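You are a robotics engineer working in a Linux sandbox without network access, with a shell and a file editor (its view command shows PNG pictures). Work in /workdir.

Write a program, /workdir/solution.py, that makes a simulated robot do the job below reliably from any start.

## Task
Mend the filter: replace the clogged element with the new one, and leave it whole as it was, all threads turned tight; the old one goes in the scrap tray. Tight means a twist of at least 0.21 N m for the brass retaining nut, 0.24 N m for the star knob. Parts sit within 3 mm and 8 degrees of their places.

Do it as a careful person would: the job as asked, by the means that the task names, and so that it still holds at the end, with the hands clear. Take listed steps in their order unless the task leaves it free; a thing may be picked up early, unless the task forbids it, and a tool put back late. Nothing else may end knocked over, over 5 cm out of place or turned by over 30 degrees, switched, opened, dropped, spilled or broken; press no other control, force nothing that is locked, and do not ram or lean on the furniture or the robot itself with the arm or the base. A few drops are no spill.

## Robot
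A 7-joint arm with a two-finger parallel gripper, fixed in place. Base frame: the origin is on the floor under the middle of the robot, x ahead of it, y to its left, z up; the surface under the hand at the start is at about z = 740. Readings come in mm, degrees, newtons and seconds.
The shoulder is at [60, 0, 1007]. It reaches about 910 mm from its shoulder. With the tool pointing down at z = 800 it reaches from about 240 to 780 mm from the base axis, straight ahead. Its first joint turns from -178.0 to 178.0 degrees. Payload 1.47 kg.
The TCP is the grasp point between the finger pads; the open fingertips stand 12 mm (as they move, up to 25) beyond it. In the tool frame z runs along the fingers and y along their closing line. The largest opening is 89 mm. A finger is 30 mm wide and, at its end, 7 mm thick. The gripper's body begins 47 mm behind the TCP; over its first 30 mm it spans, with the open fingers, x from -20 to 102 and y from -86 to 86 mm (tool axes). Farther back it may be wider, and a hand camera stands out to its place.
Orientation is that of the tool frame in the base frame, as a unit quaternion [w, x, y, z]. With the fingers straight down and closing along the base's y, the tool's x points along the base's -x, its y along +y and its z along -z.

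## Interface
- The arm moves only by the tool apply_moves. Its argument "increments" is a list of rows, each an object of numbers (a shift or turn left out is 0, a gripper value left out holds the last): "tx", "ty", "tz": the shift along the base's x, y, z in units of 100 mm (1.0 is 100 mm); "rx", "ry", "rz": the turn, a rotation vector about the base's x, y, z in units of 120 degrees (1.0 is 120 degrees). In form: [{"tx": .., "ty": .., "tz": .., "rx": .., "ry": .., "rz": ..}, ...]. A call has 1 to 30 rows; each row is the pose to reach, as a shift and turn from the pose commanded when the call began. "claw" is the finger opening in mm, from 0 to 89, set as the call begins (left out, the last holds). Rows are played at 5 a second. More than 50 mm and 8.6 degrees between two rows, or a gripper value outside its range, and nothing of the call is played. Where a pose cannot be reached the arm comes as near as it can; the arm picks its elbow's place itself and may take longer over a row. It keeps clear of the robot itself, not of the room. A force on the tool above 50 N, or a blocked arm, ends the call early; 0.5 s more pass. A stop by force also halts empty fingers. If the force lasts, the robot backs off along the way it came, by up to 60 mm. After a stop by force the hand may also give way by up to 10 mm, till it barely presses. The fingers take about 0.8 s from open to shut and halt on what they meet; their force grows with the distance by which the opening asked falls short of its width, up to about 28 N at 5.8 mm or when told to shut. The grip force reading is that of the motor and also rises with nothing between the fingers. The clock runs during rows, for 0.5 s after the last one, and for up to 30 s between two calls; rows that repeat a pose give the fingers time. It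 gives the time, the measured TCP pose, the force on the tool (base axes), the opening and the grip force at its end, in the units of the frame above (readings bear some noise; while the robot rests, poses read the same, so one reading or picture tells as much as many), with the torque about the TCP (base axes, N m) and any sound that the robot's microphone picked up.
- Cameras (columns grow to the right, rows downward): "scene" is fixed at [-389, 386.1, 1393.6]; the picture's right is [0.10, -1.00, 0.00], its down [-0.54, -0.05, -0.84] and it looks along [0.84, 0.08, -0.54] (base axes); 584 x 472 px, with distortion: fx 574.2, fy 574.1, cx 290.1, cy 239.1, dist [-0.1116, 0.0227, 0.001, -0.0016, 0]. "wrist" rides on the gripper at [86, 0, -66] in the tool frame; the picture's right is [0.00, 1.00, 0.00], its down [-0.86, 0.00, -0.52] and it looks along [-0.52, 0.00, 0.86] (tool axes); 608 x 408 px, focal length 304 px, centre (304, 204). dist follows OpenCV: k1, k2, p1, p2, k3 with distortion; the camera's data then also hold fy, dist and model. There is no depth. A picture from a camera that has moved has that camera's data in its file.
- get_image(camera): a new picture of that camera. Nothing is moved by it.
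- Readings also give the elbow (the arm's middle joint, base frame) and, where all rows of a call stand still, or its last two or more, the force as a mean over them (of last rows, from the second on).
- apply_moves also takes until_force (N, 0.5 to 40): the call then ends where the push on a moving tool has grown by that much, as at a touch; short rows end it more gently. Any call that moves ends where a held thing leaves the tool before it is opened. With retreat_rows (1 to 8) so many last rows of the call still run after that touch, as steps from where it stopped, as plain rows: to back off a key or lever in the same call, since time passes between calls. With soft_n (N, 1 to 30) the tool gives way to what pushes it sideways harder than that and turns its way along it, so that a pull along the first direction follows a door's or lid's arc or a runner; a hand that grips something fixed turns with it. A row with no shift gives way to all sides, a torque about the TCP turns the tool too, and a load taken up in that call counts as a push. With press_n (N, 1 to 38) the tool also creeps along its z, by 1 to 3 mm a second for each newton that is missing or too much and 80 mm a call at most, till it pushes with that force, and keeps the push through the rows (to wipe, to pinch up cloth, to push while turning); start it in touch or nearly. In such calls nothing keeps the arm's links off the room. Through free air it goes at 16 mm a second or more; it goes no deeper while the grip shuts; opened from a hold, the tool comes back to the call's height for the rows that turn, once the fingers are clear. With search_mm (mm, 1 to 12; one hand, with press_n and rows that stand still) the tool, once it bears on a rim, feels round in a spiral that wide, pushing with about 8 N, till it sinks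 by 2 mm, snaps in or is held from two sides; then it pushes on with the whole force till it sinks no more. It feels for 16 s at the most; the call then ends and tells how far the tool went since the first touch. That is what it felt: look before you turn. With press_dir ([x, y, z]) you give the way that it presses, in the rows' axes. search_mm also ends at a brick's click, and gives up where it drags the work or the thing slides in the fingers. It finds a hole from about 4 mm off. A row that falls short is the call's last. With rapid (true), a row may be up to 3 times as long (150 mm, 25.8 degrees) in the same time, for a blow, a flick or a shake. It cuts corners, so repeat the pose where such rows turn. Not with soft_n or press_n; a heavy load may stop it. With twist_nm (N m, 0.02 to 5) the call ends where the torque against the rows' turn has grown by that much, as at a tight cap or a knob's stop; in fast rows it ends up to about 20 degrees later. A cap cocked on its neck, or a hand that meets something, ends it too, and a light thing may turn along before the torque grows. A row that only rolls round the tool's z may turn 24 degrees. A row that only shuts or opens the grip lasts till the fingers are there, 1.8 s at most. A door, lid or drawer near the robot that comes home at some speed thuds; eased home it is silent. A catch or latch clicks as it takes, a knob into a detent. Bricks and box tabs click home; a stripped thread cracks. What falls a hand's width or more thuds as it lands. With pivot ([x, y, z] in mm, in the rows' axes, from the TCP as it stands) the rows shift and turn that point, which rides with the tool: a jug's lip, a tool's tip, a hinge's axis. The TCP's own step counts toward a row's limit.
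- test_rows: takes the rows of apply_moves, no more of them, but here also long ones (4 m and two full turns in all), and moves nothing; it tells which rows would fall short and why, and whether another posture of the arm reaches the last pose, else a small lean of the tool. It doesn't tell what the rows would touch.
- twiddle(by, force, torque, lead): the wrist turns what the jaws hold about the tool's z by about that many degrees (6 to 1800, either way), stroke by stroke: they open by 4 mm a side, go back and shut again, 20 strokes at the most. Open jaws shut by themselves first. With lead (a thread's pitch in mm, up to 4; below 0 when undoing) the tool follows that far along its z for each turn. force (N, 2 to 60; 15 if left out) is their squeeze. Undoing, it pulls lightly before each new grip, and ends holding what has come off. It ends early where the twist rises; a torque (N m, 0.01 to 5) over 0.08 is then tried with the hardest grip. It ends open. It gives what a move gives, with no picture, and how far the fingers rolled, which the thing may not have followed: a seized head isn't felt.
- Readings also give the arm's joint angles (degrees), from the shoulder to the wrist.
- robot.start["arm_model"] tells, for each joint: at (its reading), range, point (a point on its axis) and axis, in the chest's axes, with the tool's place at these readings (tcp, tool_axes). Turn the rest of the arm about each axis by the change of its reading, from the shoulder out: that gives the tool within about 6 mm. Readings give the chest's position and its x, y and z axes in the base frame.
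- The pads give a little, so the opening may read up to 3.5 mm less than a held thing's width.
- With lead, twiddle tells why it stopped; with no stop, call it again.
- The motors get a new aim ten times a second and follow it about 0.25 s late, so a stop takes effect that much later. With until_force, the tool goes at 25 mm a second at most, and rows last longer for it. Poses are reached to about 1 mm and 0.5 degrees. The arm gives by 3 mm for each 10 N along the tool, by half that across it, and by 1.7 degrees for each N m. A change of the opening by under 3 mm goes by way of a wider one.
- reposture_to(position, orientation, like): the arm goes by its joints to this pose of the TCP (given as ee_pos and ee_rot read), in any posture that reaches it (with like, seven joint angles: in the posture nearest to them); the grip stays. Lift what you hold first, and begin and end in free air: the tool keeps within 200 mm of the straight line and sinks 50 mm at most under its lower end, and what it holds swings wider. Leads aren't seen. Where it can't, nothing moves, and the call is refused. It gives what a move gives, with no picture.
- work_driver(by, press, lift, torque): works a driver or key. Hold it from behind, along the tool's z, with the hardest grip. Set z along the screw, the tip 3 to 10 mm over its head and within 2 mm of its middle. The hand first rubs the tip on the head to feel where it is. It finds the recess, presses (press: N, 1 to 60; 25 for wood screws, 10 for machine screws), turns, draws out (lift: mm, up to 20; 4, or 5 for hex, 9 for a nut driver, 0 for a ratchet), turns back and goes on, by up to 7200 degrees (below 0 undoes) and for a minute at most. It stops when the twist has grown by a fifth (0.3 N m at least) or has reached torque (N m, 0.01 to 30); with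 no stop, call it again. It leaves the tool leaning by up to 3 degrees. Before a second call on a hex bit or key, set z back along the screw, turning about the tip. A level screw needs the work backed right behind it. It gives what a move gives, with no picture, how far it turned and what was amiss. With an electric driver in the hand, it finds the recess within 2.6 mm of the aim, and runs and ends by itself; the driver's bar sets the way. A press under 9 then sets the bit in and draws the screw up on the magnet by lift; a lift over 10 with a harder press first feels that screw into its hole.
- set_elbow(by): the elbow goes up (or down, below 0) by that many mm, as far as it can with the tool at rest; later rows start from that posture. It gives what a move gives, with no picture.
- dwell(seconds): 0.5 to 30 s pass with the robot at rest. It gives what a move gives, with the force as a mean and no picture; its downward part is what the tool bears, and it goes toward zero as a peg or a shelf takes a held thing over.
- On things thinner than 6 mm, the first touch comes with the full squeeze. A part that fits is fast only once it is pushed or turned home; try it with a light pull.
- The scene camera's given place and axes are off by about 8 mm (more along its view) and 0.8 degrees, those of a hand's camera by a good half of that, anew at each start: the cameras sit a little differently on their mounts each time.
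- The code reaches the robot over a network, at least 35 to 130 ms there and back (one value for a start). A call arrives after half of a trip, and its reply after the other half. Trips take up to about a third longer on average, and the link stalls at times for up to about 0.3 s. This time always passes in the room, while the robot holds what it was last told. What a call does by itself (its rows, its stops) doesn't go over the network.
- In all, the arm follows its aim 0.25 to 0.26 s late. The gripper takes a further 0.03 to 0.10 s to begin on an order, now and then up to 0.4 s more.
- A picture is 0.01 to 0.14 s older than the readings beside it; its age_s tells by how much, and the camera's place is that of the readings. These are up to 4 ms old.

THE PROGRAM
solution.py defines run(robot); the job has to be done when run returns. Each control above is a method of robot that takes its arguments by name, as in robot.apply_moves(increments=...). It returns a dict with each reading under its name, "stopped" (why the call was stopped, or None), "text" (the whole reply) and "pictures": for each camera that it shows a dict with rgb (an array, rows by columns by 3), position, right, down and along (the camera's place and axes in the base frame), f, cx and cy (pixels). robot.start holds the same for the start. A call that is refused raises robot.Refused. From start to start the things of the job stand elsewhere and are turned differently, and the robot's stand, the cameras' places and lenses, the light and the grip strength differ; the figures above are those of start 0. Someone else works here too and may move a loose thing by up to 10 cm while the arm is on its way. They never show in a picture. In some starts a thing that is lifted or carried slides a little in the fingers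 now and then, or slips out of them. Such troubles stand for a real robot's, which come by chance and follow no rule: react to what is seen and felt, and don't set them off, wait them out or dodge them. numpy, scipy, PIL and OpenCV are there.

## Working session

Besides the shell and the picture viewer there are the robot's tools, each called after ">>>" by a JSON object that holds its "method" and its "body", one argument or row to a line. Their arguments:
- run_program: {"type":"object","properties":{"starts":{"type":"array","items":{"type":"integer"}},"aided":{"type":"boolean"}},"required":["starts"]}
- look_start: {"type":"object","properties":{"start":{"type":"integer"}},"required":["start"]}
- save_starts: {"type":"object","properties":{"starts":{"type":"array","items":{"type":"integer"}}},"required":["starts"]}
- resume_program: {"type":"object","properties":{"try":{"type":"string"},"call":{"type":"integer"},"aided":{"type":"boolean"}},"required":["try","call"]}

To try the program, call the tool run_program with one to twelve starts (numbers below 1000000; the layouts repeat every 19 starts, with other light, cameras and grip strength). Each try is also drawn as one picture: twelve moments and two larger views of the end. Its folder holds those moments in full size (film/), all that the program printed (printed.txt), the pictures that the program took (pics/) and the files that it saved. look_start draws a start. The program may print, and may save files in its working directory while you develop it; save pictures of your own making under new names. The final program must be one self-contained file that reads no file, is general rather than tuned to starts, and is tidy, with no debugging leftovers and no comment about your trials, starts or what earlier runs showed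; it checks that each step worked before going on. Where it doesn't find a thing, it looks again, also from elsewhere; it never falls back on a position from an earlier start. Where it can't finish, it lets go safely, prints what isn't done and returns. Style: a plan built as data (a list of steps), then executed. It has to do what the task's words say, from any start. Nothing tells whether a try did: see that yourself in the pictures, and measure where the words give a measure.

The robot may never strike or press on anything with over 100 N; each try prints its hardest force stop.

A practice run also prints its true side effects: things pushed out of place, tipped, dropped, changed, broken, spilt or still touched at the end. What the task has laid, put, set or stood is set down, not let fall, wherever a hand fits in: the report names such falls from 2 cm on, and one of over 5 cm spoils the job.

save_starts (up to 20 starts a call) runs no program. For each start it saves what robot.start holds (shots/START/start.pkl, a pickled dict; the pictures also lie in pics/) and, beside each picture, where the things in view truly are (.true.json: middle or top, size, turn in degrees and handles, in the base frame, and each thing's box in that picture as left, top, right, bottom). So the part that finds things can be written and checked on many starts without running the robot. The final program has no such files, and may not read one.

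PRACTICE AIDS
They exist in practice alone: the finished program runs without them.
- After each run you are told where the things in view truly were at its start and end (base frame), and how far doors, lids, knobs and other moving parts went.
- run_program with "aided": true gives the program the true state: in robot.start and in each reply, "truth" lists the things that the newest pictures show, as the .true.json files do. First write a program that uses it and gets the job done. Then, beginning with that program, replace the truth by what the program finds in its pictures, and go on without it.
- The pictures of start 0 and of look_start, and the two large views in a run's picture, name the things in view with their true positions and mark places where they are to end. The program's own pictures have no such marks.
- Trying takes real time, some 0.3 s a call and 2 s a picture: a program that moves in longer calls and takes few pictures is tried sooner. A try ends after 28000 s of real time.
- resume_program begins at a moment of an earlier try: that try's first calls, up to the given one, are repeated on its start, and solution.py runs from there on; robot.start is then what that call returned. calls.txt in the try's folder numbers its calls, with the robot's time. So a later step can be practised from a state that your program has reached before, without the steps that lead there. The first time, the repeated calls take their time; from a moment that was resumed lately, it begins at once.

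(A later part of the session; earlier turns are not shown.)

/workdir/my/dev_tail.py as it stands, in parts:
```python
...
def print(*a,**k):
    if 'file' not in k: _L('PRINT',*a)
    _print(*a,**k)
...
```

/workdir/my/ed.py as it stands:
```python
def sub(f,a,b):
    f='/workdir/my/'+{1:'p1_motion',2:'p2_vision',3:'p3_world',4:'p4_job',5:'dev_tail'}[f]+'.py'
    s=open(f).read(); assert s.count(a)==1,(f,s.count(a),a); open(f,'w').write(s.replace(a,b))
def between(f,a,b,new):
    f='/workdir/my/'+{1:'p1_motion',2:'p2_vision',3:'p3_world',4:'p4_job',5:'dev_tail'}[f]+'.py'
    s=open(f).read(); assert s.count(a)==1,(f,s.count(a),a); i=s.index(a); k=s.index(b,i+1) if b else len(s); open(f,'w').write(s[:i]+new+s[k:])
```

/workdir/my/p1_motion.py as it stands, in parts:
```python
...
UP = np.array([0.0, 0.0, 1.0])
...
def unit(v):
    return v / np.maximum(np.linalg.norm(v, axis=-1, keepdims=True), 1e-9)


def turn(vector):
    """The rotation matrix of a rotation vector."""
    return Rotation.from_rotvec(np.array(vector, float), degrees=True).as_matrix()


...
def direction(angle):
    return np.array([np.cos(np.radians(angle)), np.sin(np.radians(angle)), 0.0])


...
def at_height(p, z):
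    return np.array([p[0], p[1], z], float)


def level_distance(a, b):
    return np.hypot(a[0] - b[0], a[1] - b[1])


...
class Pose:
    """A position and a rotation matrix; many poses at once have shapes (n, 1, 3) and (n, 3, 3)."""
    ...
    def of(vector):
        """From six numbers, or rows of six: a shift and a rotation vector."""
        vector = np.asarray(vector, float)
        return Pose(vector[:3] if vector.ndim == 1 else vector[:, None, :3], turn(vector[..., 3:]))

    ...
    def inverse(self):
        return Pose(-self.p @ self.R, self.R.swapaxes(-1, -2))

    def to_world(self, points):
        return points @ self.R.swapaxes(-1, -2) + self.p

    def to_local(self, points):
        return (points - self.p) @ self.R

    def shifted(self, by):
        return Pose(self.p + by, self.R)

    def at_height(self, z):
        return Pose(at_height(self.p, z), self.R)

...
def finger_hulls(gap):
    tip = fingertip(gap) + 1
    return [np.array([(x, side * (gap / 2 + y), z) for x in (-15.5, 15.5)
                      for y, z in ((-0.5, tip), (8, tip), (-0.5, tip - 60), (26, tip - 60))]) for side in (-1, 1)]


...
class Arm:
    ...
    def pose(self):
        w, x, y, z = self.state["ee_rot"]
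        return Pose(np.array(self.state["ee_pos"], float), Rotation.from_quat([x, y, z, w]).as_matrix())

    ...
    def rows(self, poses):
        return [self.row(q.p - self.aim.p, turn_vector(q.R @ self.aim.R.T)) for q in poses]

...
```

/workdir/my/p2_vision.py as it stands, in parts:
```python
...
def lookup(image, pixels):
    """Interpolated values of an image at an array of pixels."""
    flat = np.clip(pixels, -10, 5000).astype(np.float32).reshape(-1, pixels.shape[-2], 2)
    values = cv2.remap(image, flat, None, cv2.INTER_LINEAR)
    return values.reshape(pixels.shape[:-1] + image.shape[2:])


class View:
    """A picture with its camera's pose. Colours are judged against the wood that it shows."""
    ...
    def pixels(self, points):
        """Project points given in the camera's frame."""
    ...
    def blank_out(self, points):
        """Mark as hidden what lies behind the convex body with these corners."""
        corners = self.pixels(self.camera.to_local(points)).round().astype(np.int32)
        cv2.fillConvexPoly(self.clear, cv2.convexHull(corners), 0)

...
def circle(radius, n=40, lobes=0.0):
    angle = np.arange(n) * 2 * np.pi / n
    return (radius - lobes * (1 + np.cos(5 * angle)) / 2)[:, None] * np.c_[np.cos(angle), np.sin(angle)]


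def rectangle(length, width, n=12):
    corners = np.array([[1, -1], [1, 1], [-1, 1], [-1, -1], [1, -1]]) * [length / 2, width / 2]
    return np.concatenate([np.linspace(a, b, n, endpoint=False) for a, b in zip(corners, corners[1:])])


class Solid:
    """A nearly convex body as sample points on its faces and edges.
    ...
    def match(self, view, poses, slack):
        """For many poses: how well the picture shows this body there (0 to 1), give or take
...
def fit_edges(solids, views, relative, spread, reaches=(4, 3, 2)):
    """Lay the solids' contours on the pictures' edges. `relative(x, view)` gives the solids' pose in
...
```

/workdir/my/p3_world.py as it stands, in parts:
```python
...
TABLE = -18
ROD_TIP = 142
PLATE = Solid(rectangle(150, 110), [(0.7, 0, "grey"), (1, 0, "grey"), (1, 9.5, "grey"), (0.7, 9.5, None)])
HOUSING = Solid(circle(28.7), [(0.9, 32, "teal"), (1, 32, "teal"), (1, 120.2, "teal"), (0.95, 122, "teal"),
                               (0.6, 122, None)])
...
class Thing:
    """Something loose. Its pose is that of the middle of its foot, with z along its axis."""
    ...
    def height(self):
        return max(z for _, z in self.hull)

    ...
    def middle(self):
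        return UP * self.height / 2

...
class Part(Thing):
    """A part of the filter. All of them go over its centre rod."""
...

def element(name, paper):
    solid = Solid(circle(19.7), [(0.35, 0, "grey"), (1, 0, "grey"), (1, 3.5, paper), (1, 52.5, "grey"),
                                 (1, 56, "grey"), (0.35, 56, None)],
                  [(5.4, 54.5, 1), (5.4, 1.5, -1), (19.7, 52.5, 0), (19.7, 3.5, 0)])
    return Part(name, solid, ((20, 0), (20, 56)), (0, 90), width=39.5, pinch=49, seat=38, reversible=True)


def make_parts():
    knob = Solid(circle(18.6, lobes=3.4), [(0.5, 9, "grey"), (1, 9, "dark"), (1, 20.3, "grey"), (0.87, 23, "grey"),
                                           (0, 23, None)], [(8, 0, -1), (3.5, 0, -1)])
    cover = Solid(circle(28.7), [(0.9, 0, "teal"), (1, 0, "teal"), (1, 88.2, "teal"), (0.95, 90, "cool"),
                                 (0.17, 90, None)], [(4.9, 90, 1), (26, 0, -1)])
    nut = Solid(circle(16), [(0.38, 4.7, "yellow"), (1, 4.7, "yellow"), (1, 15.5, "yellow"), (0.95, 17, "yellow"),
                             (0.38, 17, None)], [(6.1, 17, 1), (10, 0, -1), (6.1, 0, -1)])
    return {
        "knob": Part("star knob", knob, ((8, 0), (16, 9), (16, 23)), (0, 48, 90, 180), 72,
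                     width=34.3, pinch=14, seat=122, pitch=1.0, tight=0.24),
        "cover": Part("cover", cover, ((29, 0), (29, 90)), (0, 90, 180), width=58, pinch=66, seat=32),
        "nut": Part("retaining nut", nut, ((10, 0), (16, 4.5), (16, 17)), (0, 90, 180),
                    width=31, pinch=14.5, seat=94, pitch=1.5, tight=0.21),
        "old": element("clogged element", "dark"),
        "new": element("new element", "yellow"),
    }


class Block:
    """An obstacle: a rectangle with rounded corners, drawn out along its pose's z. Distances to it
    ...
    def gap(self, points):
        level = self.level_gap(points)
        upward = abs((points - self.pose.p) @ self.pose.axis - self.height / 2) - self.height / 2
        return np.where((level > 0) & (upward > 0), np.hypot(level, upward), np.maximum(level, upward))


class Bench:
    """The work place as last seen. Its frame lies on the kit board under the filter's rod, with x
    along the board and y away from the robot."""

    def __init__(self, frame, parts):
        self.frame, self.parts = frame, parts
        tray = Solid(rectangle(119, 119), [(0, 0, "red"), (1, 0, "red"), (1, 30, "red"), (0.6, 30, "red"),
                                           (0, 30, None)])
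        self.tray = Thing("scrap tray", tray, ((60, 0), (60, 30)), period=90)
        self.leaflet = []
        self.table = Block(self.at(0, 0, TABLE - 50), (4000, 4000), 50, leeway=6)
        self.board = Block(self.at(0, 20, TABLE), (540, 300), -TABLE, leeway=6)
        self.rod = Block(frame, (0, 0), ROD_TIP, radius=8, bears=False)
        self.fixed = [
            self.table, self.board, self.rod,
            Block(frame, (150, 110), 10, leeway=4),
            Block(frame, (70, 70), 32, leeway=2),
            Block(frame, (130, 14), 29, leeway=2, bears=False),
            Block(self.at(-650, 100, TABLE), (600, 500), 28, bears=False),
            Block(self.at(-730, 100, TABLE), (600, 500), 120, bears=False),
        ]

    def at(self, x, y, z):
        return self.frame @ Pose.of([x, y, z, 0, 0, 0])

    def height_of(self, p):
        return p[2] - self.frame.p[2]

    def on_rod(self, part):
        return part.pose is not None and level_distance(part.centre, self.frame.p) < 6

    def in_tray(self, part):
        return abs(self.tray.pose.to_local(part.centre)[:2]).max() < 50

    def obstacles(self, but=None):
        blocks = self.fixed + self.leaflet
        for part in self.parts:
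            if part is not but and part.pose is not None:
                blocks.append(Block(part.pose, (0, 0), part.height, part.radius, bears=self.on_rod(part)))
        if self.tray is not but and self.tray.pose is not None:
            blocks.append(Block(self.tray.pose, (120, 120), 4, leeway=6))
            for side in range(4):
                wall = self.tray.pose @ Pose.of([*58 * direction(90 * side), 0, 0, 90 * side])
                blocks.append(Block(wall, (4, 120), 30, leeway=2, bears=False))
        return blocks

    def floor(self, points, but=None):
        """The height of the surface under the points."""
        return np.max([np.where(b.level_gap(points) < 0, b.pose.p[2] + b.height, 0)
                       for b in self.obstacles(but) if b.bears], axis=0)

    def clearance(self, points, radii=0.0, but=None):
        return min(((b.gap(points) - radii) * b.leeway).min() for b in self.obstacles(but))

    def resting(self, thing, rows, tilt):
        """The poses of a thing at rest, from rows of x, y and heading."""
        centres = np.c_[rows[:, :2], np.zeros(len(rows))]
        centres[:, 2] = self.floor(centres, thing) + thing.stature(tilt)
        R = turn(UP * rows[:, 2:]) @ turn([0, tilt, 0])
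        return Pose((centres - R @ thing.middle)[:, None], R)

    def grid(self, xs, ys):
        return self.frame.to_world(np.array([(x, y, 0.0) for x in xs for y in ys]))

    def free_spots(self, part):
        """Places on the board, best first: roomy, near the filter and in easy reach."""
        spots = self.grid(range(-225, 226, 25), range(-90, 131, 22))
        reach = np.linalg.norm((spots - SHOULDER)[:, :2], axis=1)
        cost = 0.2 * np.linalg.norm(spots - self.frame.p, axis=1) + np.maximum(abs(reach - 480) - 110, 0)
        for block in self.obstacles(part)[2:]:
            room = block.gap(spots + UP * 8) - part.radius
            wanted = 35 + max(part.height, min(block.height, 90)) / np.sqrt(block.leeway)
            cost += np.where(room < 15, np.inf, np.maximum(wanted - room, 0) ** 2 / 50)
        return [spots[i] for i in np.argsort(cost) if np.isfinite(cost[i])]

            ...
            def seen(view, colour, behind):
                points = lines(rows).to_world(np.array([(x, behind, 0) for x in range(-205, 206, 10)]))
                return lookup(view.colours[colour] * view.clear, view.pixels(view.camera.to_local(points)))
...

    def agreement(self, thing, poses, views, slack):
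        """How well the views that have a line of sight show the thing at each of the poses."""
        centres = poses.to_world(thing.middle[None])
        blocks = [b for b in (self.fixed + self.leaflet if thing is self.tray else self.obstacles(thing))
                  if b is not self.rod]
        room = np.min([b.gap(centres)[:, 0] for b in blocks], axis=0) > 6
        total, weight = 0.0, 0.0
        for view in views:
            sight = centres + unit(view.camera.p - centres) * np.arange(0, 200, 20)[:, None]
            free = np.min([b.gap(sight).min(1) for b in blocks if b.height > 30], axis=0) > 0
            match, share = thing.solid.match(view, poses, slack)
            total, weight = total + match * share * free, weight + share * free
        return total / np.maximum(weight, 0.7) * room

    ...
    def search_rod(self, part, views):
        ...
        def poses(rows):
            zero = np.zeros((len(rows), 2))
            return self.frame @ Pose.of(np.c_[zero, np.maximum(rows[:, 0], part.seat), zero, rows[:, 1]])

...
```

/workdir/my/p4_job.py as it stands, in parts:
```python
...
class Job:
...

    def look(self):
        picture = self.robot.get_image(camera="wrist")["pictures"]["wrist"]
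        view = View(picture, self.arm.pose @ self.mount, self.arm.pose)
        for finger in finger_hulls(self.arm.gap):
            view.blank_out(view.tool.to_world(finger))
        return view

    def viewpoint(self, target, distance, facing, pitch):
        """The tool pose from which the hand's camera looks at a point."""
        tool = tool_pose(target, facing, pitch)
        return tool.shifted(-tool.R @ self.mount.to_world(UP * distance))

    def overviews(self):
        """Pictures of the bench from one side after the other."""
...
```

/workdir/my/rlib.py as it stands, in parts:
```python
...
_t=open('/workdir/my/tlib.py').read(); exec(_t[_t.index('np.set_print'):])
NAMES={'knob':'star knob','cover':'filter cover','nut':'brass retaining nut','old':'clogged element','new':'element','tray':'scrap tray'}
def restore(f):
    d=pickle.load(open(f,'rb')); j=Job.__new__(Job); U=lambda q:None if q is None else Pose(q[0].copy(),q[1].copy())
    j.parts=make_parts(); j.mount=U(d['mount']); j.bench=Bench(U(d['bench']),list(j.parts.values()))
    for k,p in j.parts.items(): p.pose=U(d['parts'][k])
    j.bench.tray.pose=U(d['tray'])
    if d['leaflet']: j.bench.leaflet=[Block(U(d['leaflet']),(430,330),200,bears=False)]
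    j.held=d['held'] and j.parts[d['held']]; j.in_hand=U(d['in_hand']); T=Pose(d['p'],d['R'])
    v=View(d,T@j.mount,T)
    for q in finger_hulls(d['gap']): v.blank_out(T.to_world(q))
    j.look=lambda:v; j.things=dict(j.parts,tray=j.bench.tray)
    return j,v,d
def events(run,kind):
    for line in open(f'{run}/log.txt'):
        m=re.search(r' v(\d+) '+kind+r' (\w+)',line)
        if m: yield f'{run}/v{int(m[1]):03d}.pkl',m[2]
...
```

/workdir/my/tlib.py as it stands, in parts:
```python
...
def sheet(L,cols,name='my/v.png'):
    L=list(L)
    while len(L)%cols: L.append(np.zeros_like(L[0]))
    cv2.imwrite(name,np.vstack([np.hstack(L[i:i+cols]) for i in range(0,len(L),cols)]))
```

View /workdir/my/v.png

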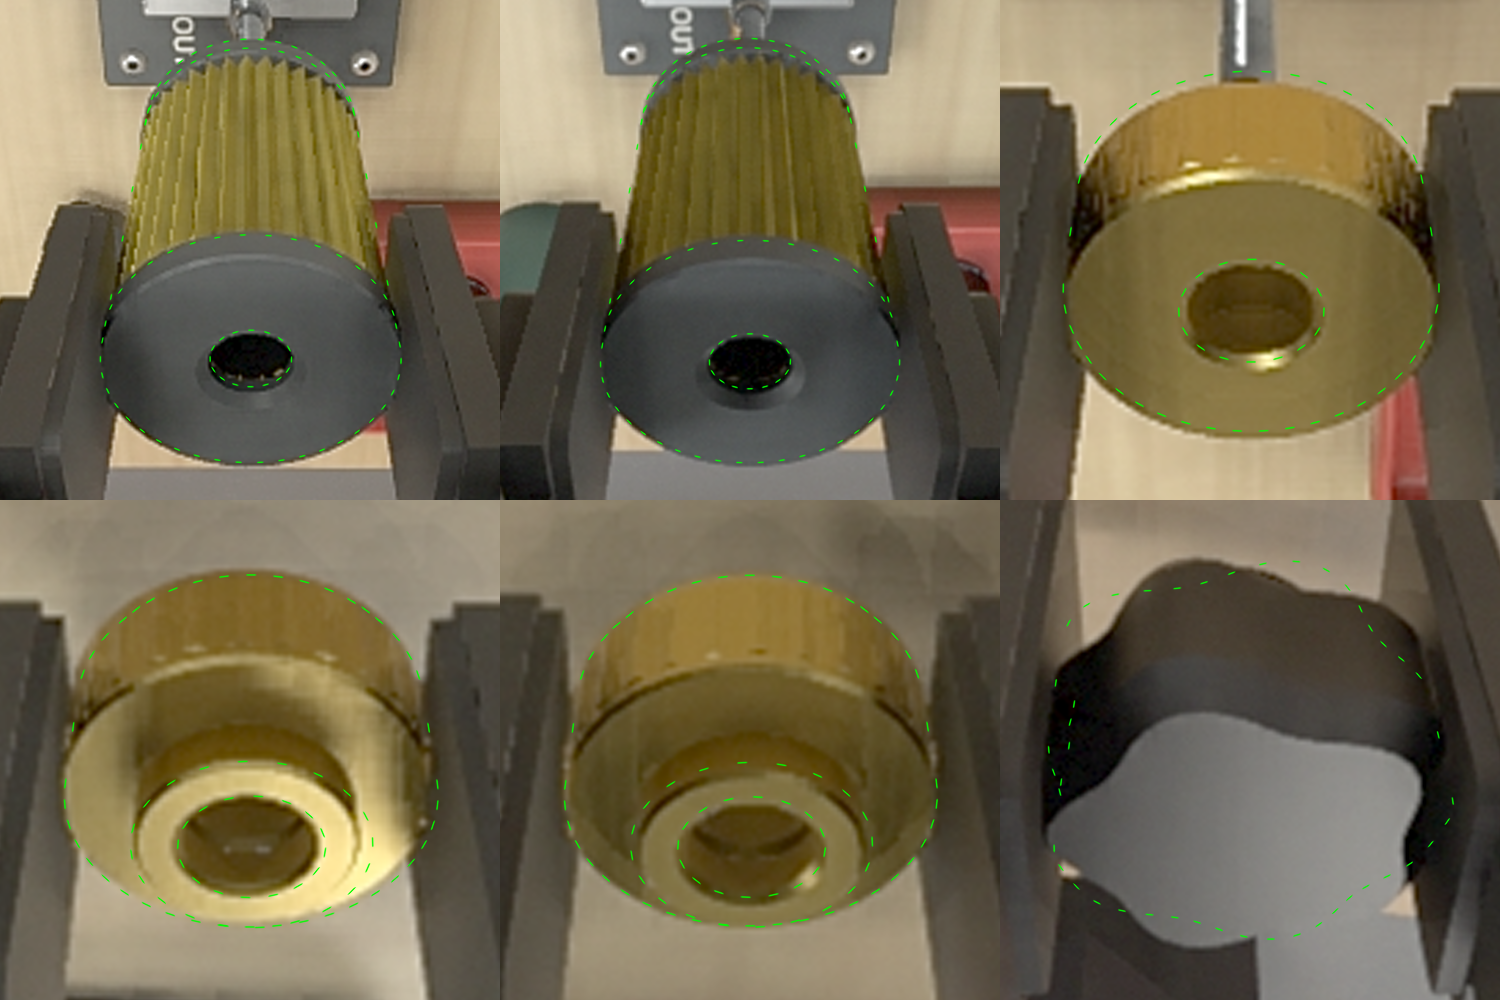

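```bash
cd /workdir; cat > my/t7.py <<'E'
exec(open('my/rlib.py').read())
from scipy.optimize import least_squares
# joint fit of the model's shape to all close views of upright parts, poses held near the truth
data={}
for run in sorted(glob.glob('runs/01[45]_*')):
    for kind in('inspect','recognise'):
        for f,k in events(run,kind):
            if k=='tray': continue
            d=pickle.load(open(f,'rb')); t=d['truth'].get(NAMES[k])
            if not t or not(t['tilt']<=1 or (t['tilt']>=179 and k in('new','nut'))): continue
            if kind=='recognise' and d['who'] not in('approach',): continue
            data.setdefault((k,kind,t['tilt']>90 and k=='nut'),[]).append(f)
for k,v in data.items(): print(k,len(v))
pickle.dump(data,open('my/close.pkl','wb'))
E
python3 my/t7.py
cat > my/t8.py <<'E'
exec(open('my/rlib.py').read())
data=pickle.load(open('my/close.pkl','rb'))
def load(k,kind,flip=False,n=14):
    out=[]
    for f in data[k,kind,flip][::max(1,len(data[k,kind,flip])//n)][:n]:
        j,v,d=restore(f); p=j.parts[k]; t=d['truth'][NAMES[k]]; R=turn([0,180*flip,0])
        if k=='knob': R=turn(UP*(t['yaw']+KN))
        out.append((v,np.array(t['centre'],float),R,p.middle,f))
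    return out
def test(S,D,held,tag=''):
    E=[]
    for v,c,R,mid,f in D:
        T=v.tool.R
        def P(x): return Pose(c+T@x[:3],np.eye(3))@Pose(np.zeros(3),turn(T@[0,x[3],x[4]])@R)@Pose(-mid,np.eye(3))
        x,s=fit_edges([S],[v],lambda x,v:v.camera.inverse()@P(x),(2,2,2,3,3) if held else (2,2,.05,.01,3),reaches=(4,3,2))
        E.append([*x[:4],s])
    E=np.array(E); print(tag,'held' if held else 'rest','n',len(E),'mean',E.mean(0),'sd',E.std(0)); return E
KN=0
if __name__=='__main__' and len(sys.argv)==1:
  def el(paper,r=19.7,rings=None,foot=None):
    return Solid(circle(r), (foot or [(0.35, 0, "grey"), (1, 0, "grey")])+[(1, 3.5, paper), (1, 52.5, "grey"),(1, 56, "grey"), (0.35, 56, None)],rings)
  D=load('new','inspect'); Dr=load('new','recognise'); Do=load('old','inspect')
  for tag,kw in dict(now=dict(rings=[(5.4,54.5,1),(19.7,52.5,0),(19.7,3.5,0)]),nolow=dict(rings=[(5.4,54.5,1),(19.7,52.5,0)]),
      taper=dict(rings=[(5.4,54.3,1),(19.7,52.2,0)],foot=[(.35,3.4,'grey'),(.92,3.4,'grey')]),
      r20=dict(r=20,rings=[(5.5,54.2,1),(20,52.3,0)])).items():
    test(el('yellow',**kw),D,1,tag); test(el('yellow',**kw),Dr,0,tag); test(el('dark',**kw),Do,1,tag+' old')
  P=make_parts()
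  for k in('nut','cover'):
    test(P[k].solid,load(k,'inspect'),1,k); test(P[k].solid,load(k,'recognise'),0,k)
E
python3 my/t8.py
```

```text
('knob', 'inspect', False) 11
('cover', 'inspect', False) 15
('nut', 'inspect', False) 15
('old', 'inspect', False) 9
('new', 'inspect', False) 13
('knob', 'recognise', False) 22
('cover', 'recognise', False) 15
('nut', 'recognise', False) 29
('old', 'recognise', False) 9
('new', 'recognise', False) 10
('nut', 'inspect', True) 3
('nut', 'recognise', True) 4
now held n 13 mean [-1.3   0.12  0.68 -1.95  0.7 ] sd [0.36 0.38 0.73 0.77 0.08]
now rest n 10 mean [-0.21 -0.01  0.01 -0.    0.74] sd [0.68 0.3  0.01 0.   0.05]
now old held n 9 mean [ 0.24  0.12 -0.31 -1.35  0.76] sd [0.58 0.28 0.83 0.53 0.03]
nolow held n 13 mean [-0.67  0.02  0.3  -1.51  0.76] sd [1.1  0.42 1.13 0.99 0.05]
nolow rest n 10 mean [-0.04  0.01  0.01 -0.    0.78] sd [0.73 0.3  0.01 0.   0.03]
nolow old held n 9 mean [ 0.21  0.13 -0.29 -1.42  0.8 ] sd [0.4  0.28 0.72 0.56 0.02]
taper held n 13 mean [-1.47  0.03  0.82 -1.7   0.79] sd [0.7  0.41 0.7  0.65 0.06]
taper rest n 10 mean [-0.2  -0.01  0.01 -0.    0.75] sd [0.79 0.32 0.01 0.   0.08]
taper old held n 9 mean [ 0.77  0.09 -0.63 -0.63  0.77] sd [1.29 0.27 1.25 0.8  0.02]
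r20 held n 13 mean [-1.31 -0.01  0.93 -1.24  0.75] sd [1.04 0.43 1.09 1.04 0.06]
r20 rest n 10 mean [-0.1  -0.    0.01 -0.    0.68] sd [0.54 0.32 0.   0.   0.14]
r20 old held n 9 mean [-0.76  0.11  0.62 -0.96  0.78] sd [0.4  0.26 0.7  0.69 0.03]
nut held n 14 mean [-1.22  0.05  0.7  -0.44  0.97] sd [0.3  0.38 0.56 0.36 0.03]
nut rest n 14 mean [-0.65  0.02 -0.01 -0.    0.76] sd [0.61 0.33 0.   0.   0.09]
cover held n 14 mean [ 0.2   0.07 -0.41  0.33  0.94] sd [0.24 0.26 0.48 0.36 0.05]
cover rest n 14 mean [-0.5  -0.01 -0.02  0.    0.81] sd [0.63 0.33 0.01 0.   0.14]
```

```bash
cd /workdir; cat > my/t9.py <<'E'
import sys; sys.argv.append('x')
exec(open('my/t8.py').read())
def rz(D,rs,zs):
    a=np.radians(np.arange(0,360,6)); M=np.zeros((3,len(zs),len(rs)))
    for v,c,R,mid,f in D:
        foot=c-R@mid; e=v.camera.p-c; b=np.arctan2(e[1],e[0])
        u=np.c_[np.cos(a+b),np.sin(a+b),0*a]; t=np.cross(UP,u)
        P=foot+rs[None,:,None,None]*u+zs[:,None,None,None]*R[:,2]
        px=v.pixels(v.camera.to_local(P)); n=unit((v.pixels(v.camera.to_local(P+.1*t))-px)[...,::-1]*[1,-1])
        C=np.tanh(np.linalg.norm(lookup(v.tone,px+n*.7)-lookup(v.tone,px-n*.7),axis=-1)/.3)*lookup(v.clear,px)
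        for i,m in enumerate((np.cos(a)>.6,abs(np.cos(a))<.45,np.cos(a)<-.6)): M[i]+=C[...,m].mean(-1)/len(D)
    S=int(500/max(len(rs),len(zs)))
    im=cv2.resize((np.clip(M/M.max((1,2),keepdims=True),0,1)**1.5*255).transpose(1,2,0)[::-1].astype(np.uint8),None,fx=S,fy=S,interpolation=cv2.INTER_CUBIC).copy()
    for r in range(int(np.ceil(rs[0])),int(rs[-1])+1):
        x=int(((r-rs[0])/(rs[1]-rs[0])+.5)*S); im[::4,x]=255; cv2.putText(im,str(r),(x,12),0,.4,(255,255,255)) if r%2==0 else 0
    for z in range(int(np.ceil(zs[0])),int(zs[-1])+1):
        y=int(((zs[-1]-z)/(zs[1]-zs[0])+.5)*S); im[y,::4]=255; cv2.putText(im,str(z),(0,y),0,.4,(255,255,255)) if z%2==0 else 0
    out=np.zeros((520,520,3),np.uint8); out[:im.shape[0],:im.shape[1]]=im; return out
A=lambda a,b:np.arange(a,b,.2)
Dn=load('nut','inspect')+load('nut','recognise',n=20); De=load('new','inspect')+load('new','recognise'); Df=load('nut','inspect',True)+load('nut','recognise',True)
sheet([rz(Dn,A(2,22),A(1,21)),rz(Df,A(2,22),A(-3,17)),rz(De,A(3,23),A(44,64)),rz(De,A(8,28),A(-6,14))],2)
E
python3 my/t9.py
```

```text
(no output)
```

View /workdir/my/v.png

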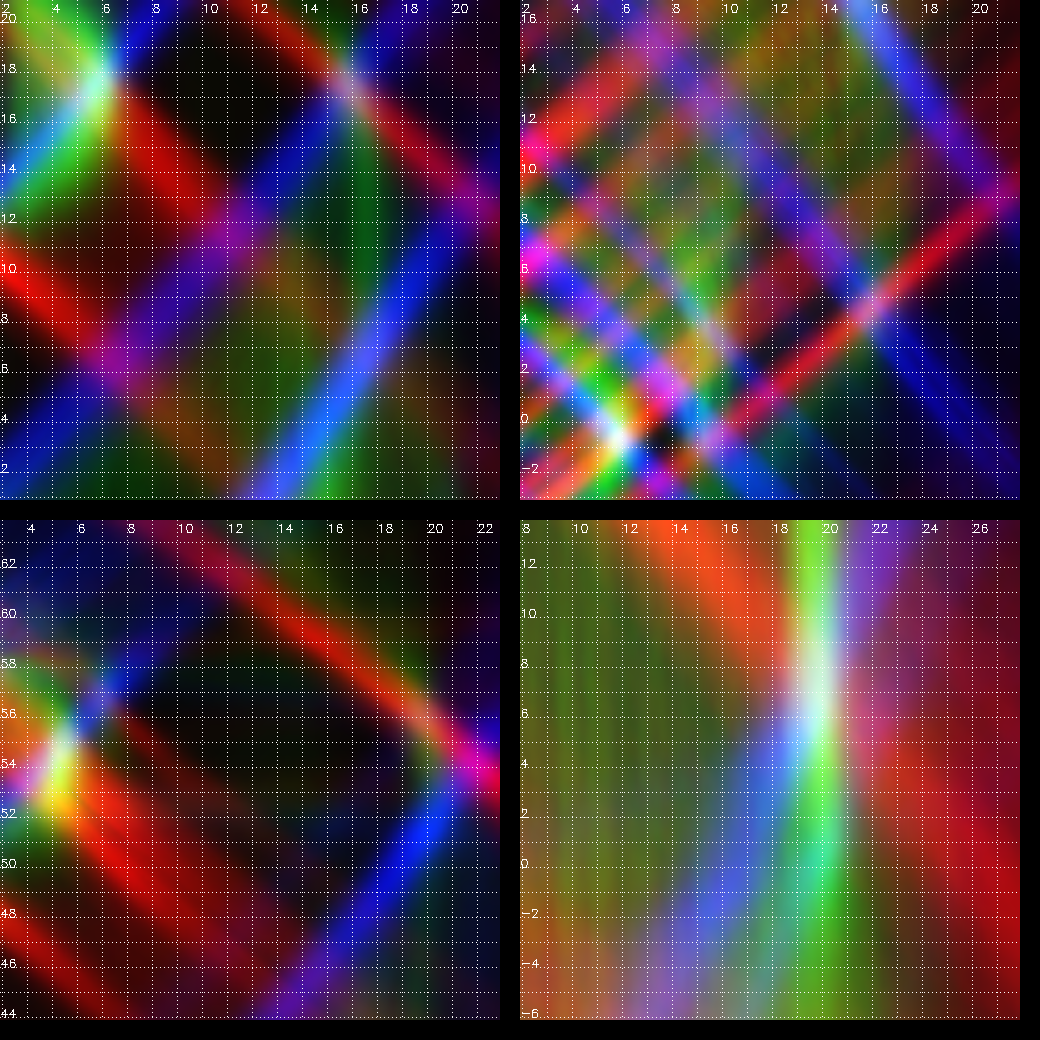

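```bash
cd /workdir; cat > my/t9.py <<'E'
import sys; sys.argv.append('x')
exec(open('my/t8.py').read())
def el(paper,r=19.7,rings=None):
    return Solid(circle(r), [(0.35, 0, "grey"), (1, 0, "grey"),(1, 4, paper), (1, 52, "grey"),(1, 56, "grey"), (0.35, 56, None)],rings)
D=load('new','inspect'); Dr=load('new','recognise'); Do=load('old','inspect')
for tag,kw in dict(a=dict(r=19.8,rings=[(4.9,54.3,1),(4.9,1.7,-1),(20,52.2,0),(19.6,6,0)]),b=dict(r=19.8,rings=[(20,52.2,0),(19.6,6,0)]),
   c=dict(r=19.9,rings=[(5,54.5,1),(20,52.2,0),(19.6,6,0)]),d=dict(r=19.9,rings=[(5.2,54,1),(20,52,0),(19.6,6,0)])).items():
    test(el('yellow',**kw),D,1,tag); test(el('yellow',**kw),Dr,0,tag); test(el('dark',**kw),Do,1,tag+' old')
def nut(rings): return Solid(circle(16.1), [(0.38,5,"yellow"),(.96, 5, "yellow"), (1, 5.7, "yellow"), (1, 16.3, "yellow"), (0.96, 17, "yellow"),(0.38, 17, None)], rings)
D=load('nut','inspect'); Dr=load('nut','recognise'); Df=load('nut','inspect',True); Dg=load('nut','recognise',True)
for tag,r in dict(a=[(6,17,1),(9.5,0,-1),(6,0,-1)],b=[(6,17,1),(15.6,17,1),(9.5,0,-1),(6,0,-1),(15.6,5,-1)]).items():
    test(nut(r),D,1,tag); test(nut(r),Dr,0,tag); test(nut(r),Df,1,tag+' flip'); test(nut(r),Dg,0,tag+' flip')
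E
python3 my/t9.py
```

```text
a held n 13 mean [-0.21  0.04  0.11 -1.22  0.74] sd [0.49 0.42 0.82 1.15 0.1 ]
a rest n 10 mean [ 0.13  0.02  0.01 -0.    0.79] sd [0.63 0.29 0.01 0.   0.07]
a old held n 9 mean [ 0.09  0.15 -0.09 -0.86  0.87] sd [0.36 0.28 0.54 0.24 0.03]
b held n 13 mean [-0.26  0.05  0.16 -1.23  0.78] sd [0.47 0.43 0.81 1.18 0.11]
b rest n 10 mean [ 0.11 -0.01  0.01 -0.    0.78] sd [0.63 0.3  0.01 0.   0.08]
b old held n 9 mean [ 0.07  0.15 -0.04 -0.9   0.93] sd [0.37 0.32 0.55 0.25 0.03]
c held n 13 mean [-0.28  0.03  0.22 -1.14  0.73] sd [0.46 0.43 0.8  1.01 0.11]
c rest n 10 mean [ 0.19  0.03  0.01 -0.    0.76] sd [0.63 0.3  0.01 0.   0.09]
c old held n 9 mean [-0.06  0.13  0.08 -0.87  0.85] sd [0.36 0.28 0.56 0.23 0.03]
d held n 13 mean [-0.35  0.02  0.29 -0.92  0.74] sd [0.53 0.41 0.85 0.95 0.08]
d rest n 10 mean [ 0.04  0.03  0.01 -0.    0.78] sd [0.58 0.3  0.01 0.   0.07]
d old held n 9 mean [-0.21  0.14  0.19 -0.6   0.83] sd [0.26 0.28 0.57 0.19 0.03]
a held n 14 mean [-0.08  0.05 -0.02  0.15  0.95] sd [0.33 0.38 0.55 0.37 0.05]
a rest n 14 mean [-0.42  0.06 -0.01 -0.    0.8 ] sd [0.69 0.31 0.   0.   0.07]
a flip held n 3 mean [-0.11 -0.28 -0.33  0.31  0.89] sd [0.08 0.19 0.37 0.16 0.04]
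a flip rest n 4 mean [-0.81 -0.18 -0.01 -0.    0.9 ] sd [0.12 0.44 0.   0.   0.02]
b held n 14 mean [-0.31  0.04  0.25 -0.3   0.92] sd [0.39 0.38 0.54 0.82 0.04]
b rest n 14 mean [-0.59  0.06 -0.01 -0.    0.78] sd [0.64 0.32 0.   0.   0.06]
b flip held n 3 mean [-0.13 -0.27 -0.25  0.39  0.91] sd [0.12 0.18 0.38 0.11 0.03]
b flip rest n 4 mean [-0.78 -0.16 -0.01 -0.    0.89] sd [0.11 0.45 0.   0.   0.03]
```

```bash
cd /workdir; cp -r my my_bak1 2>/dev/null; rm -f my_bak1/*.png; mv my_bak1 /tmp/; python3 - <<'E'
exec(open('/workdir/my/ed.py').read())
between(3,'def element(name, paper):','    return Part(name','''def element(name, paper):
    solid = Solid(circle(19.9), [(0.35, 0, "grey"), (1, 0, "grey"), (1, 4, paper), (1, 52, "grey"),
                                 (1, 56, "grey"), (0.35, 56, None)],
                  [(5.2, 54, 1), (5.2, 2, -1), (20, 52, 0), (19.6, 6, 0)])
''')
between(3,'    nut = Solid(','    return {','''    nut = Solid(circle(16.1), [(0.6, 5, "yellow"), (0.96, 5, "yellow"), (1, 5.7, "yellow"), (1, 16.3, "yellow"),
                               (0.96, 17, "yellow"), (0.38, 17, None)], [(6, 17, 1), (9.5, 0, -1), (6, 0, -1)])
''')
sub(3,'((10, 0), (16, 4.5), (16, 17))','((9.5, 0), (16, 5), (16, 17))')
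between(3,'class Bench:','    def floor(self','''class Bench:
    """The work place as last seen. Its frame lies on the kit board where the filter was found, with
    x along the board and y away from the robot."""

    def __init__(self, frame, parts):
        self.frame, self.parts = frame, parts
        self.filter = Thing("filter", PLATE, ((55, 0), (55, 9.5)), period=180, pose=frame)
        self.tray = Thing("scrap tray", TRAY, ((60, 0), (60, 30)), period=90)
        self.ground = [Block(self.at(0, 0, TABLE - 50), (4000, 4000), 50, leeway=6),
                       Block(self.at(0, 20, TABLE), (540, 300), -TABLE, leeway=6)]
        self.neighbours = [Block(self.at(-650, 100, TABLE), (600, 500), 28, bears=False),
                           Block(self.at(-730, 100, TABLE), (600, 500), 120, bears=False)]
        self.leaflet = []

    def at(self, x, y, z):
        return self.frame @ Pose.of([x, y, z, 0, 0, 0])

    def height_of(self, p):
        return p[2] - self.frame.p[2]

    def rod(self, height):
        """The point of the filter's rod at this height."""
        return at_height(self.filter.pose.p, self.frame.p[2] + height)

    def on_rod(self, thing):
        return thing in self.parts and thing.pose is not None and level_distance(thing.centre, self.rod(0)) < 6

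    def in_tray(self, part):
        return abs(self.tray.pose.to_local(part.centre)[:2]).max() < 50

    def put(self, thing, pose):
        """Note a thing's new pose. What is on the filter's rod goes along with the filter."""
        for part in self.parts:
            if thing is self.filter and self.on_rod(part):
                part.pose = part.pose.shifted(at_height(pose.p - thing.pose.p, 0))
        thing.pose = pose

    def obstacles(self, but=None):
        """What stands in the way of the hand, or of the thing `but`."""
        blocks = self.ground + self.neighbours + self.leaflet
        if but in (self.filter, self.tray):
            return blocks
        plate = self.filter.pose
        blocks += [Block(plate, (150, 110), 10, leeway=4), Block(plate, (70, 70), 32, leeway=2),
                   Block(plate, (130, 14), 29, leeway=2, bears=False), Block(plate, (0, 0), ROD_TIP, 6, bears=False)]
        for part in self.parts:
            if part is not but and part.pose is not None:
                blocks.append(Block(part.pose, (0, 0), part.height, part.radius, bears=self.on_rod(part)))
        if self.tray.pose is not None:
            blocks.append(Block(self.tray.pose, (120, 120), 4, leeway=6))
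            for side in range(4):
                wall = self.tray.pose @ Pose.of([*58 * direction(90 * side), 0, 0, 90 * side])
                blocks.append(Block(wall, (4, 120), 30, leeway=2, bears=False))
        return blocks

''')
sub(3,'''HOUSING = Solid(''','''TRAY = Solid(rectangle(119, 119), [(0, 0, "red"), (1, 0, "red"), (1, 30, "red"), (0.6, 30, "red"), (0, 30, None)])
HOUSING = Solid(''')
sub(3,'np.linalg.norm(spots - self.frame.p, axis=1) + np.max','np.linalg.norm(spots - self.rod(0), axis=1) + np.max')
sub(3,'self.obstacles(part)[2:]','self.obstacles(part)[len(self.ground):]')
between(3,'    def agreement(self','        for view in views:','''    def agreement(self, thing, poses, views, slack):
        """How well the views that have a line of sight show the thing at each of the poses."""
        centres, blocks = poses.to_world(thing.middle[None]), self.obstacles(thing)
        room = np.min([b.gap(centres)[:, 0] for b in blocks], axis=0) > min(map(thing.stature, thing.tilts)) - 2
        blocks = [b for b in blocks if b.height > 30 and b.radius + b.half.min() > 10]
        total, weight = 0.0, 0.0
''')
sub(3,'for b in blocks if b.height > 30], axis=0) > 0','for b in blocks], axis=0) > 0')
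sub(3,'''            return self.frame @ Pose.of(np.c_[zero, np.maximum(rows[:, 0], part.seat), zero, rows[:, 1]])''','''            return Pose.of(np.c_[zero, np.maximum(rows[:, 0], part.seat), zero, rows[:, 1]]).shifted(self.rod(0))''')
sub(4,'''    def look(self):
        picture = self.robot.get_image(camera="wrist")["pictures"]["wrist"]
        view = View(picture, self.arm.pose @ self.mount, self.arm.pose)
        for finger in finger_hulls(self.arm.gap):
            view.blank_out(view.tool.to_world(finger))
        return view
''','''    def look(self):
        picture = self.robot.get_image(camera="wrist")["pictures"]["wrist"]
        view = View(picture, self.arm.pose @ self.mount, self.arm.pose)
        for finger in finger_hulls(self.arm.gap):
            view.blank_out(view.tool.to_world(finger))
        return view

    def look_past_load(self):
        view = self.look()
        if self.held:
            view.blank_out((view.tool @ self.in_hand).to_world(self.held.solid.points))
        return view
''')
s=open('/workdir/my/rlib.py').read()
s=s.replace("    j.look=lambda:v; j.things=dict(j.parts,tray=j.bench.tray)","    if d.get('filter'): j.bench.filter.pose=U(d['filter'])\n    if j.held and past: v.blank_out((T@j.in_hand).to_world(j.held.solid.points))\n    j.look=lambda:v; j.things=dict(j.parts,tray=j.bench.tray,filter=j.bench.filter)").replace("def restore(f):","def restore(f,past=False):").replace("'tray':'scrap tray'","'tray':'scrap tray','filter':'filter head'")
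open('/workdir/my/rlib.py','w').write(s)
E
cat > my/t10.py <<'E'
exec(open('my/rlib.py').read())
for run in ['015_start1','015_start14','015_start10','015_start9']:
    E=[]
    for f in sorted(glob.glob(f'runs/{run}/v*.pkl'))[6:]:
        j,v,d=restore(f,True); b=j.bench; t=d['truth'].get('filter head')
        if not t or level_distance(v.tool.p,b.rod(0))>15: continue
        P=b.filter.pose; m,sh=PLATE.match(v,Pose(P.p[None,None],P.R[None]),.5)
        x,s=fit_edges([PLATE],[v],lambda x,v:v.camera.inverse()@P@Pose.of([*x[:3],0,0,x[3]]),(3,3,.01,2),reaches=(6,4,2))
        q=(P@Pose.of([*x[:3],0,0,x[3]])).p
        print(f[9:-4],d['who'][:4],d['held'],int(v.tool.p[2]-758),'m',m.round(2),sh.round(2),'x',x[[0,1,3]],round(s,2),'err',(q-t['centre'])[:2])
E
python3 my/t10.py | head -64
```

```text
start1/v008 find None 209 m [0.57] [1.] x [-0.08 -0.37  0.17] 0.85 err [-0.47  0.24]
start1/v009 appr None 148 m [0.45] [1.] x [ 0.19 -1.28  0.12] 0.72 err [-1.38 -0.03]
start1/v012 find None 170 m [0.47] [1.] x [-0.03 -1.2   0.29] 0.76 err [-1.3   0.19]
start1/v013 appr None 111 m [0.49] [1.] x [-0.09 -1.9   0.27] 0.72 err [-2.    0.25]
start1/v016 find None 181 m [0.61] [1.] x [-0.06 -0.83  0.25] 0.74 err [-0.93  0.22]
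start1/v017 appr None 121 m [0.64] [0.98] x [-0.03 -1.28  0.19] 0.79 err [-1.38  0.19]
start1/v020 find None 160 m [0.67] [1.] x [ 0.24 -1.59  0.48] 0.78 err [-1.69 -0.08]
start1/v021 appr None 100 m [0.55] [0.96] x [-0.28 -1.74  0.21] 0.71 err [-1.84  0.44]
start1/v028 insp new 218 m [0.8] [0.88] x [ 0.23 -0.14 -0.17] 0.99 err [-0.24 -0.07]
start1/v029 find None 159 m [0.82] [1.] x [-0.    0.23  0.11] 0.94 err [0.13 0.16]
start1/v032 insp nut 182 m [0.82] [1.] x [-0.43 -0.26 -0.06] 0.97 err [-0.36  0.59]
start1/v033 find None 189 m [0.33] [1.] x [-0.05 -2.68  0.56] 0.85 err [0.22 0.21]
start1/v034 find None 182 m [0.33] [1.] x [ 0.26 -3.31  0.48] 0.8 err [-0.41 -0.1 ]
start1/v035 find None 194 m [0.32] [1.] x [ 0.35 -3.66  0.42] 0.82 err [-0.76 -0.2 ]
start1/v036 appr None 134 m [0.43] [1.] x [ 0.27 -3.59  0.4 ] 0.94 err [-0.69 -0.11]
start1/v037 find None 172 m [0.43] [1.] x [-0.3  -1.78  0.36] 0.81 err [ 0.12 -0.54]
start1/v040 insp cover 233 m [0.52] [0.73] x [-0.14 -1.62  0.28] 0.97 err [ 0.28 -0.7 ]
start1/v041 find None 171 m [0.34] [1.] x [-0.03 -1.58  0.37] 0.78 err [ 0.31 -0.81]
start1/v044 insp knob 181 m [0.33] [1.] x [-0.24 -1.72  0.3 ] 0.76 err [ 0.18 -0.6 ]
start1/v045 find None 215 m [0.45] [1.] x [-0.31 -1.46  0.47] 0.81 err [ 0.44 -0.53]
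start1/v046 find None 212 m [0.34] [1.] x [-0.16 -3.19  0.63] 0.88 err [-1.29 -0.68]
start1/v047 appr None 155 m [0.3] [1.] x [-0.32 -3.29  0.83] 0.78 err [-1.39 -0.52]
start1/v048 find None 200 m [0.54] [1.] x [-0.99 -0.38  0.33] 0.75 err [0.52 0.15]
start14/v008 find None 209 m [0.57] [1.] x [-0.21 -0.27 -0.1 ] 0.79 err [-0.26 -0.36]
start14/v009 appr None 150 m [0.5] [1.] x [ 0.24 -0.84 -0.02] 0.74 err [-0.35 -1.08]
start14/v012 find None 173 m [0.5] [1.] x [ 0.16 -0.54 -0.05] 0.77 err [-0.2  -0.81]
start14/v013 appr None 112 m [0.52] [1.] x [ 0.03 -0.73 -0.05] 0.76 err [-0.42 -0.85]
start14/v016 find None 182 m [0.67] [1.] x [ 0.18 -0.28  0.03] 0.89 err [ 0.01 -0.64]
start14/v017 appr None 123 m [0.65] [1.] x [ 0.3  -0.4   0.07] 0.87 err [ 0.01 -0.8 ]
start14/v020 find None 161 m [0.75] [1.] x [-0.02 -0.5  -0.1 ] 0.89 err [-0.29 -0.65]
start14/v021 appr None 101 m [0.66] [1.] x [ 0.09 -1.06 -0.06] 0.79 err [-0.61 -1.13]
start14/v032 insp new 219 m [0.81] [0.88] x [ 0.56 -0.14 -0.01] 1.0 err [ 0.38 -0.81]
start14/v033 find None 161 m [0.86] [1.] x [ 0.2  -0.06  0.  ] 0.92 err [ 0.18 -0.49]
start14/v036 insp nut 184 m [0.84] [1.] x [ 0.65 -0.09  0.07] 1.0 err [ 0.47 -0.83]
start14/v037 find None 192 m [0.19] [1.] x [ 1.97 -2.34  0.18] 0.86 err [-0.17 -0.36]
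start14/v038 find None 182 m [0.26] [1.] x [ 1.42 -1.88  0.21] 0.91 err [-0.24  0.35]
start14/v039 appr None 122 m [0.23] [1.] x [ 1.65 -2.22  0.24] 0.88 err [-0.32 -0.05]
start14/v040 find None 183 m [0.17] [1.] x [ 1.74 -2.59  0.25] 0.91 err [-0.51 -0.38]
start14/v041 appr None 123 m [0.16] [1.] x [ 1.95 -2.93  0.26] 0.88 err [-0.6  -0.77]
start14/v042 find None 183 m [0.2] [1.] x [ 1.67 -2.56  0.18] 0.89 err [-0.54 -0.3 ]
start14/v043 find None 183 m [0.19] [1.] x [ 1.76 -2.51  0.21] 0.89 err [-0.44 -0.34]
start14/v044 appr None 123 m [0.2] [1.] x [ 1.65 -2.82  0.32] 0.9 err [-0.74 -0.48]
start14/v045 find None 183 m [0.17] [1.] x [ 1.52 -2.9   0.19] 0.91 err [-0.89 -0.45]
start14/v046 find None 183 m [0.22] [1.] x [ 1.35 -2.7   0.21] 0.88 err [-0.86 -0.18]
start14/v047 appr None 122 m [0.18] [1.] x [ 1.63 -2.96  0.3 ] 0.92 err [-0.85 -0.57]
start14/v048 find None 183 m [0.16] [1.] x [ 1.81 -2.73  0.19] 0.91 err [-0.56 -0.52]
start14/v049 find None 182 m [0.17] [1.] x [ 1.74 -2.66  0.23] 0.91 err [-0.56 -0.43]
start14/v050 appr None 122 m [0.19] [1.] x [ 1.6  -2.94  0.23] 0.9 err [-0.86 -0.53]
start14/v051 find None 182 m [0.19] [1.] x [ 1.47 -2.76  0.2 ] 0.89 err [-0.82 -0.31]
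start10/v008 find None 209 m [0.56] [1.] x [ 0.38 -0.24 -0.11] 0.81 err [-0.01 -0.13]
start10/v009 appr None 150 m [0.5] [1.] x [ 0.14 -0.82  0.07] 0.76 err [-0.59 -0.37]
start10/v012 find None 172 m [0.5] [1.] x [-0.01 -0.42  0.05] 0.79 err [-0.42  0.02]
start10/v013 appr None 112 m [0.53] [1.] x [ 0.13 -0.69  0.09] 0.74 err [-0.51 -0.26]
start10/v016 find None 182 m [0.67] [1.] x [-0.12 -0.43 -0.07] 0.91 err [-0.5   0.09]
start10/v017 appr None 124 m [0.62] [1.] x [-0.09 -0.52 -0.01] 0.87 err [-0.55  0.01]
start10/v026 find None 163 m [0.76] [1.] x [ 0.14 -0.27  0.11] 0.91 err [-0.2   0.02]
start10/v027 appr None 100 m [0.68] [1.] x [ 0.   -0.52  0.1 ] 0.83 err [-0.48 -0.06]
start10/v038 insp new 217 m [0.8] [0.83] x [0.08 0.32 0.17] 1.0 err [0.17 0.48]
start10/v039 find None 160 m [0.86] [1.] x [-0.06 -0.08 -0.01] 0.98 err [ 0.79 -0.7 ]
start10/v042 insp nut 184 m [0.83] [1.] x [-0.37 -0.01  0.01] 0.98 err [ 0.62 -0.43]
start10/v043 find None 191 m [0.67] [1.] x [-0.51 -0.03  0.09] 0.88 err [ 0.51 -0.35]
start10/v044 find None 189 m [0.6] [1.] x [-0.65 -0.36  0.01] 0.87 err [ 0.17 -0.48]
start10/v045 appr None 131 m [0.6] [1.] x [-0.24 -0.55  0.08] 0.86 err [ 0.33 -0.91]
start10/v046 find None 173 m [0.62] [1.] x [ 0.01 -0.4   0.01] 0.85 err [-0.39  0.02]
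```

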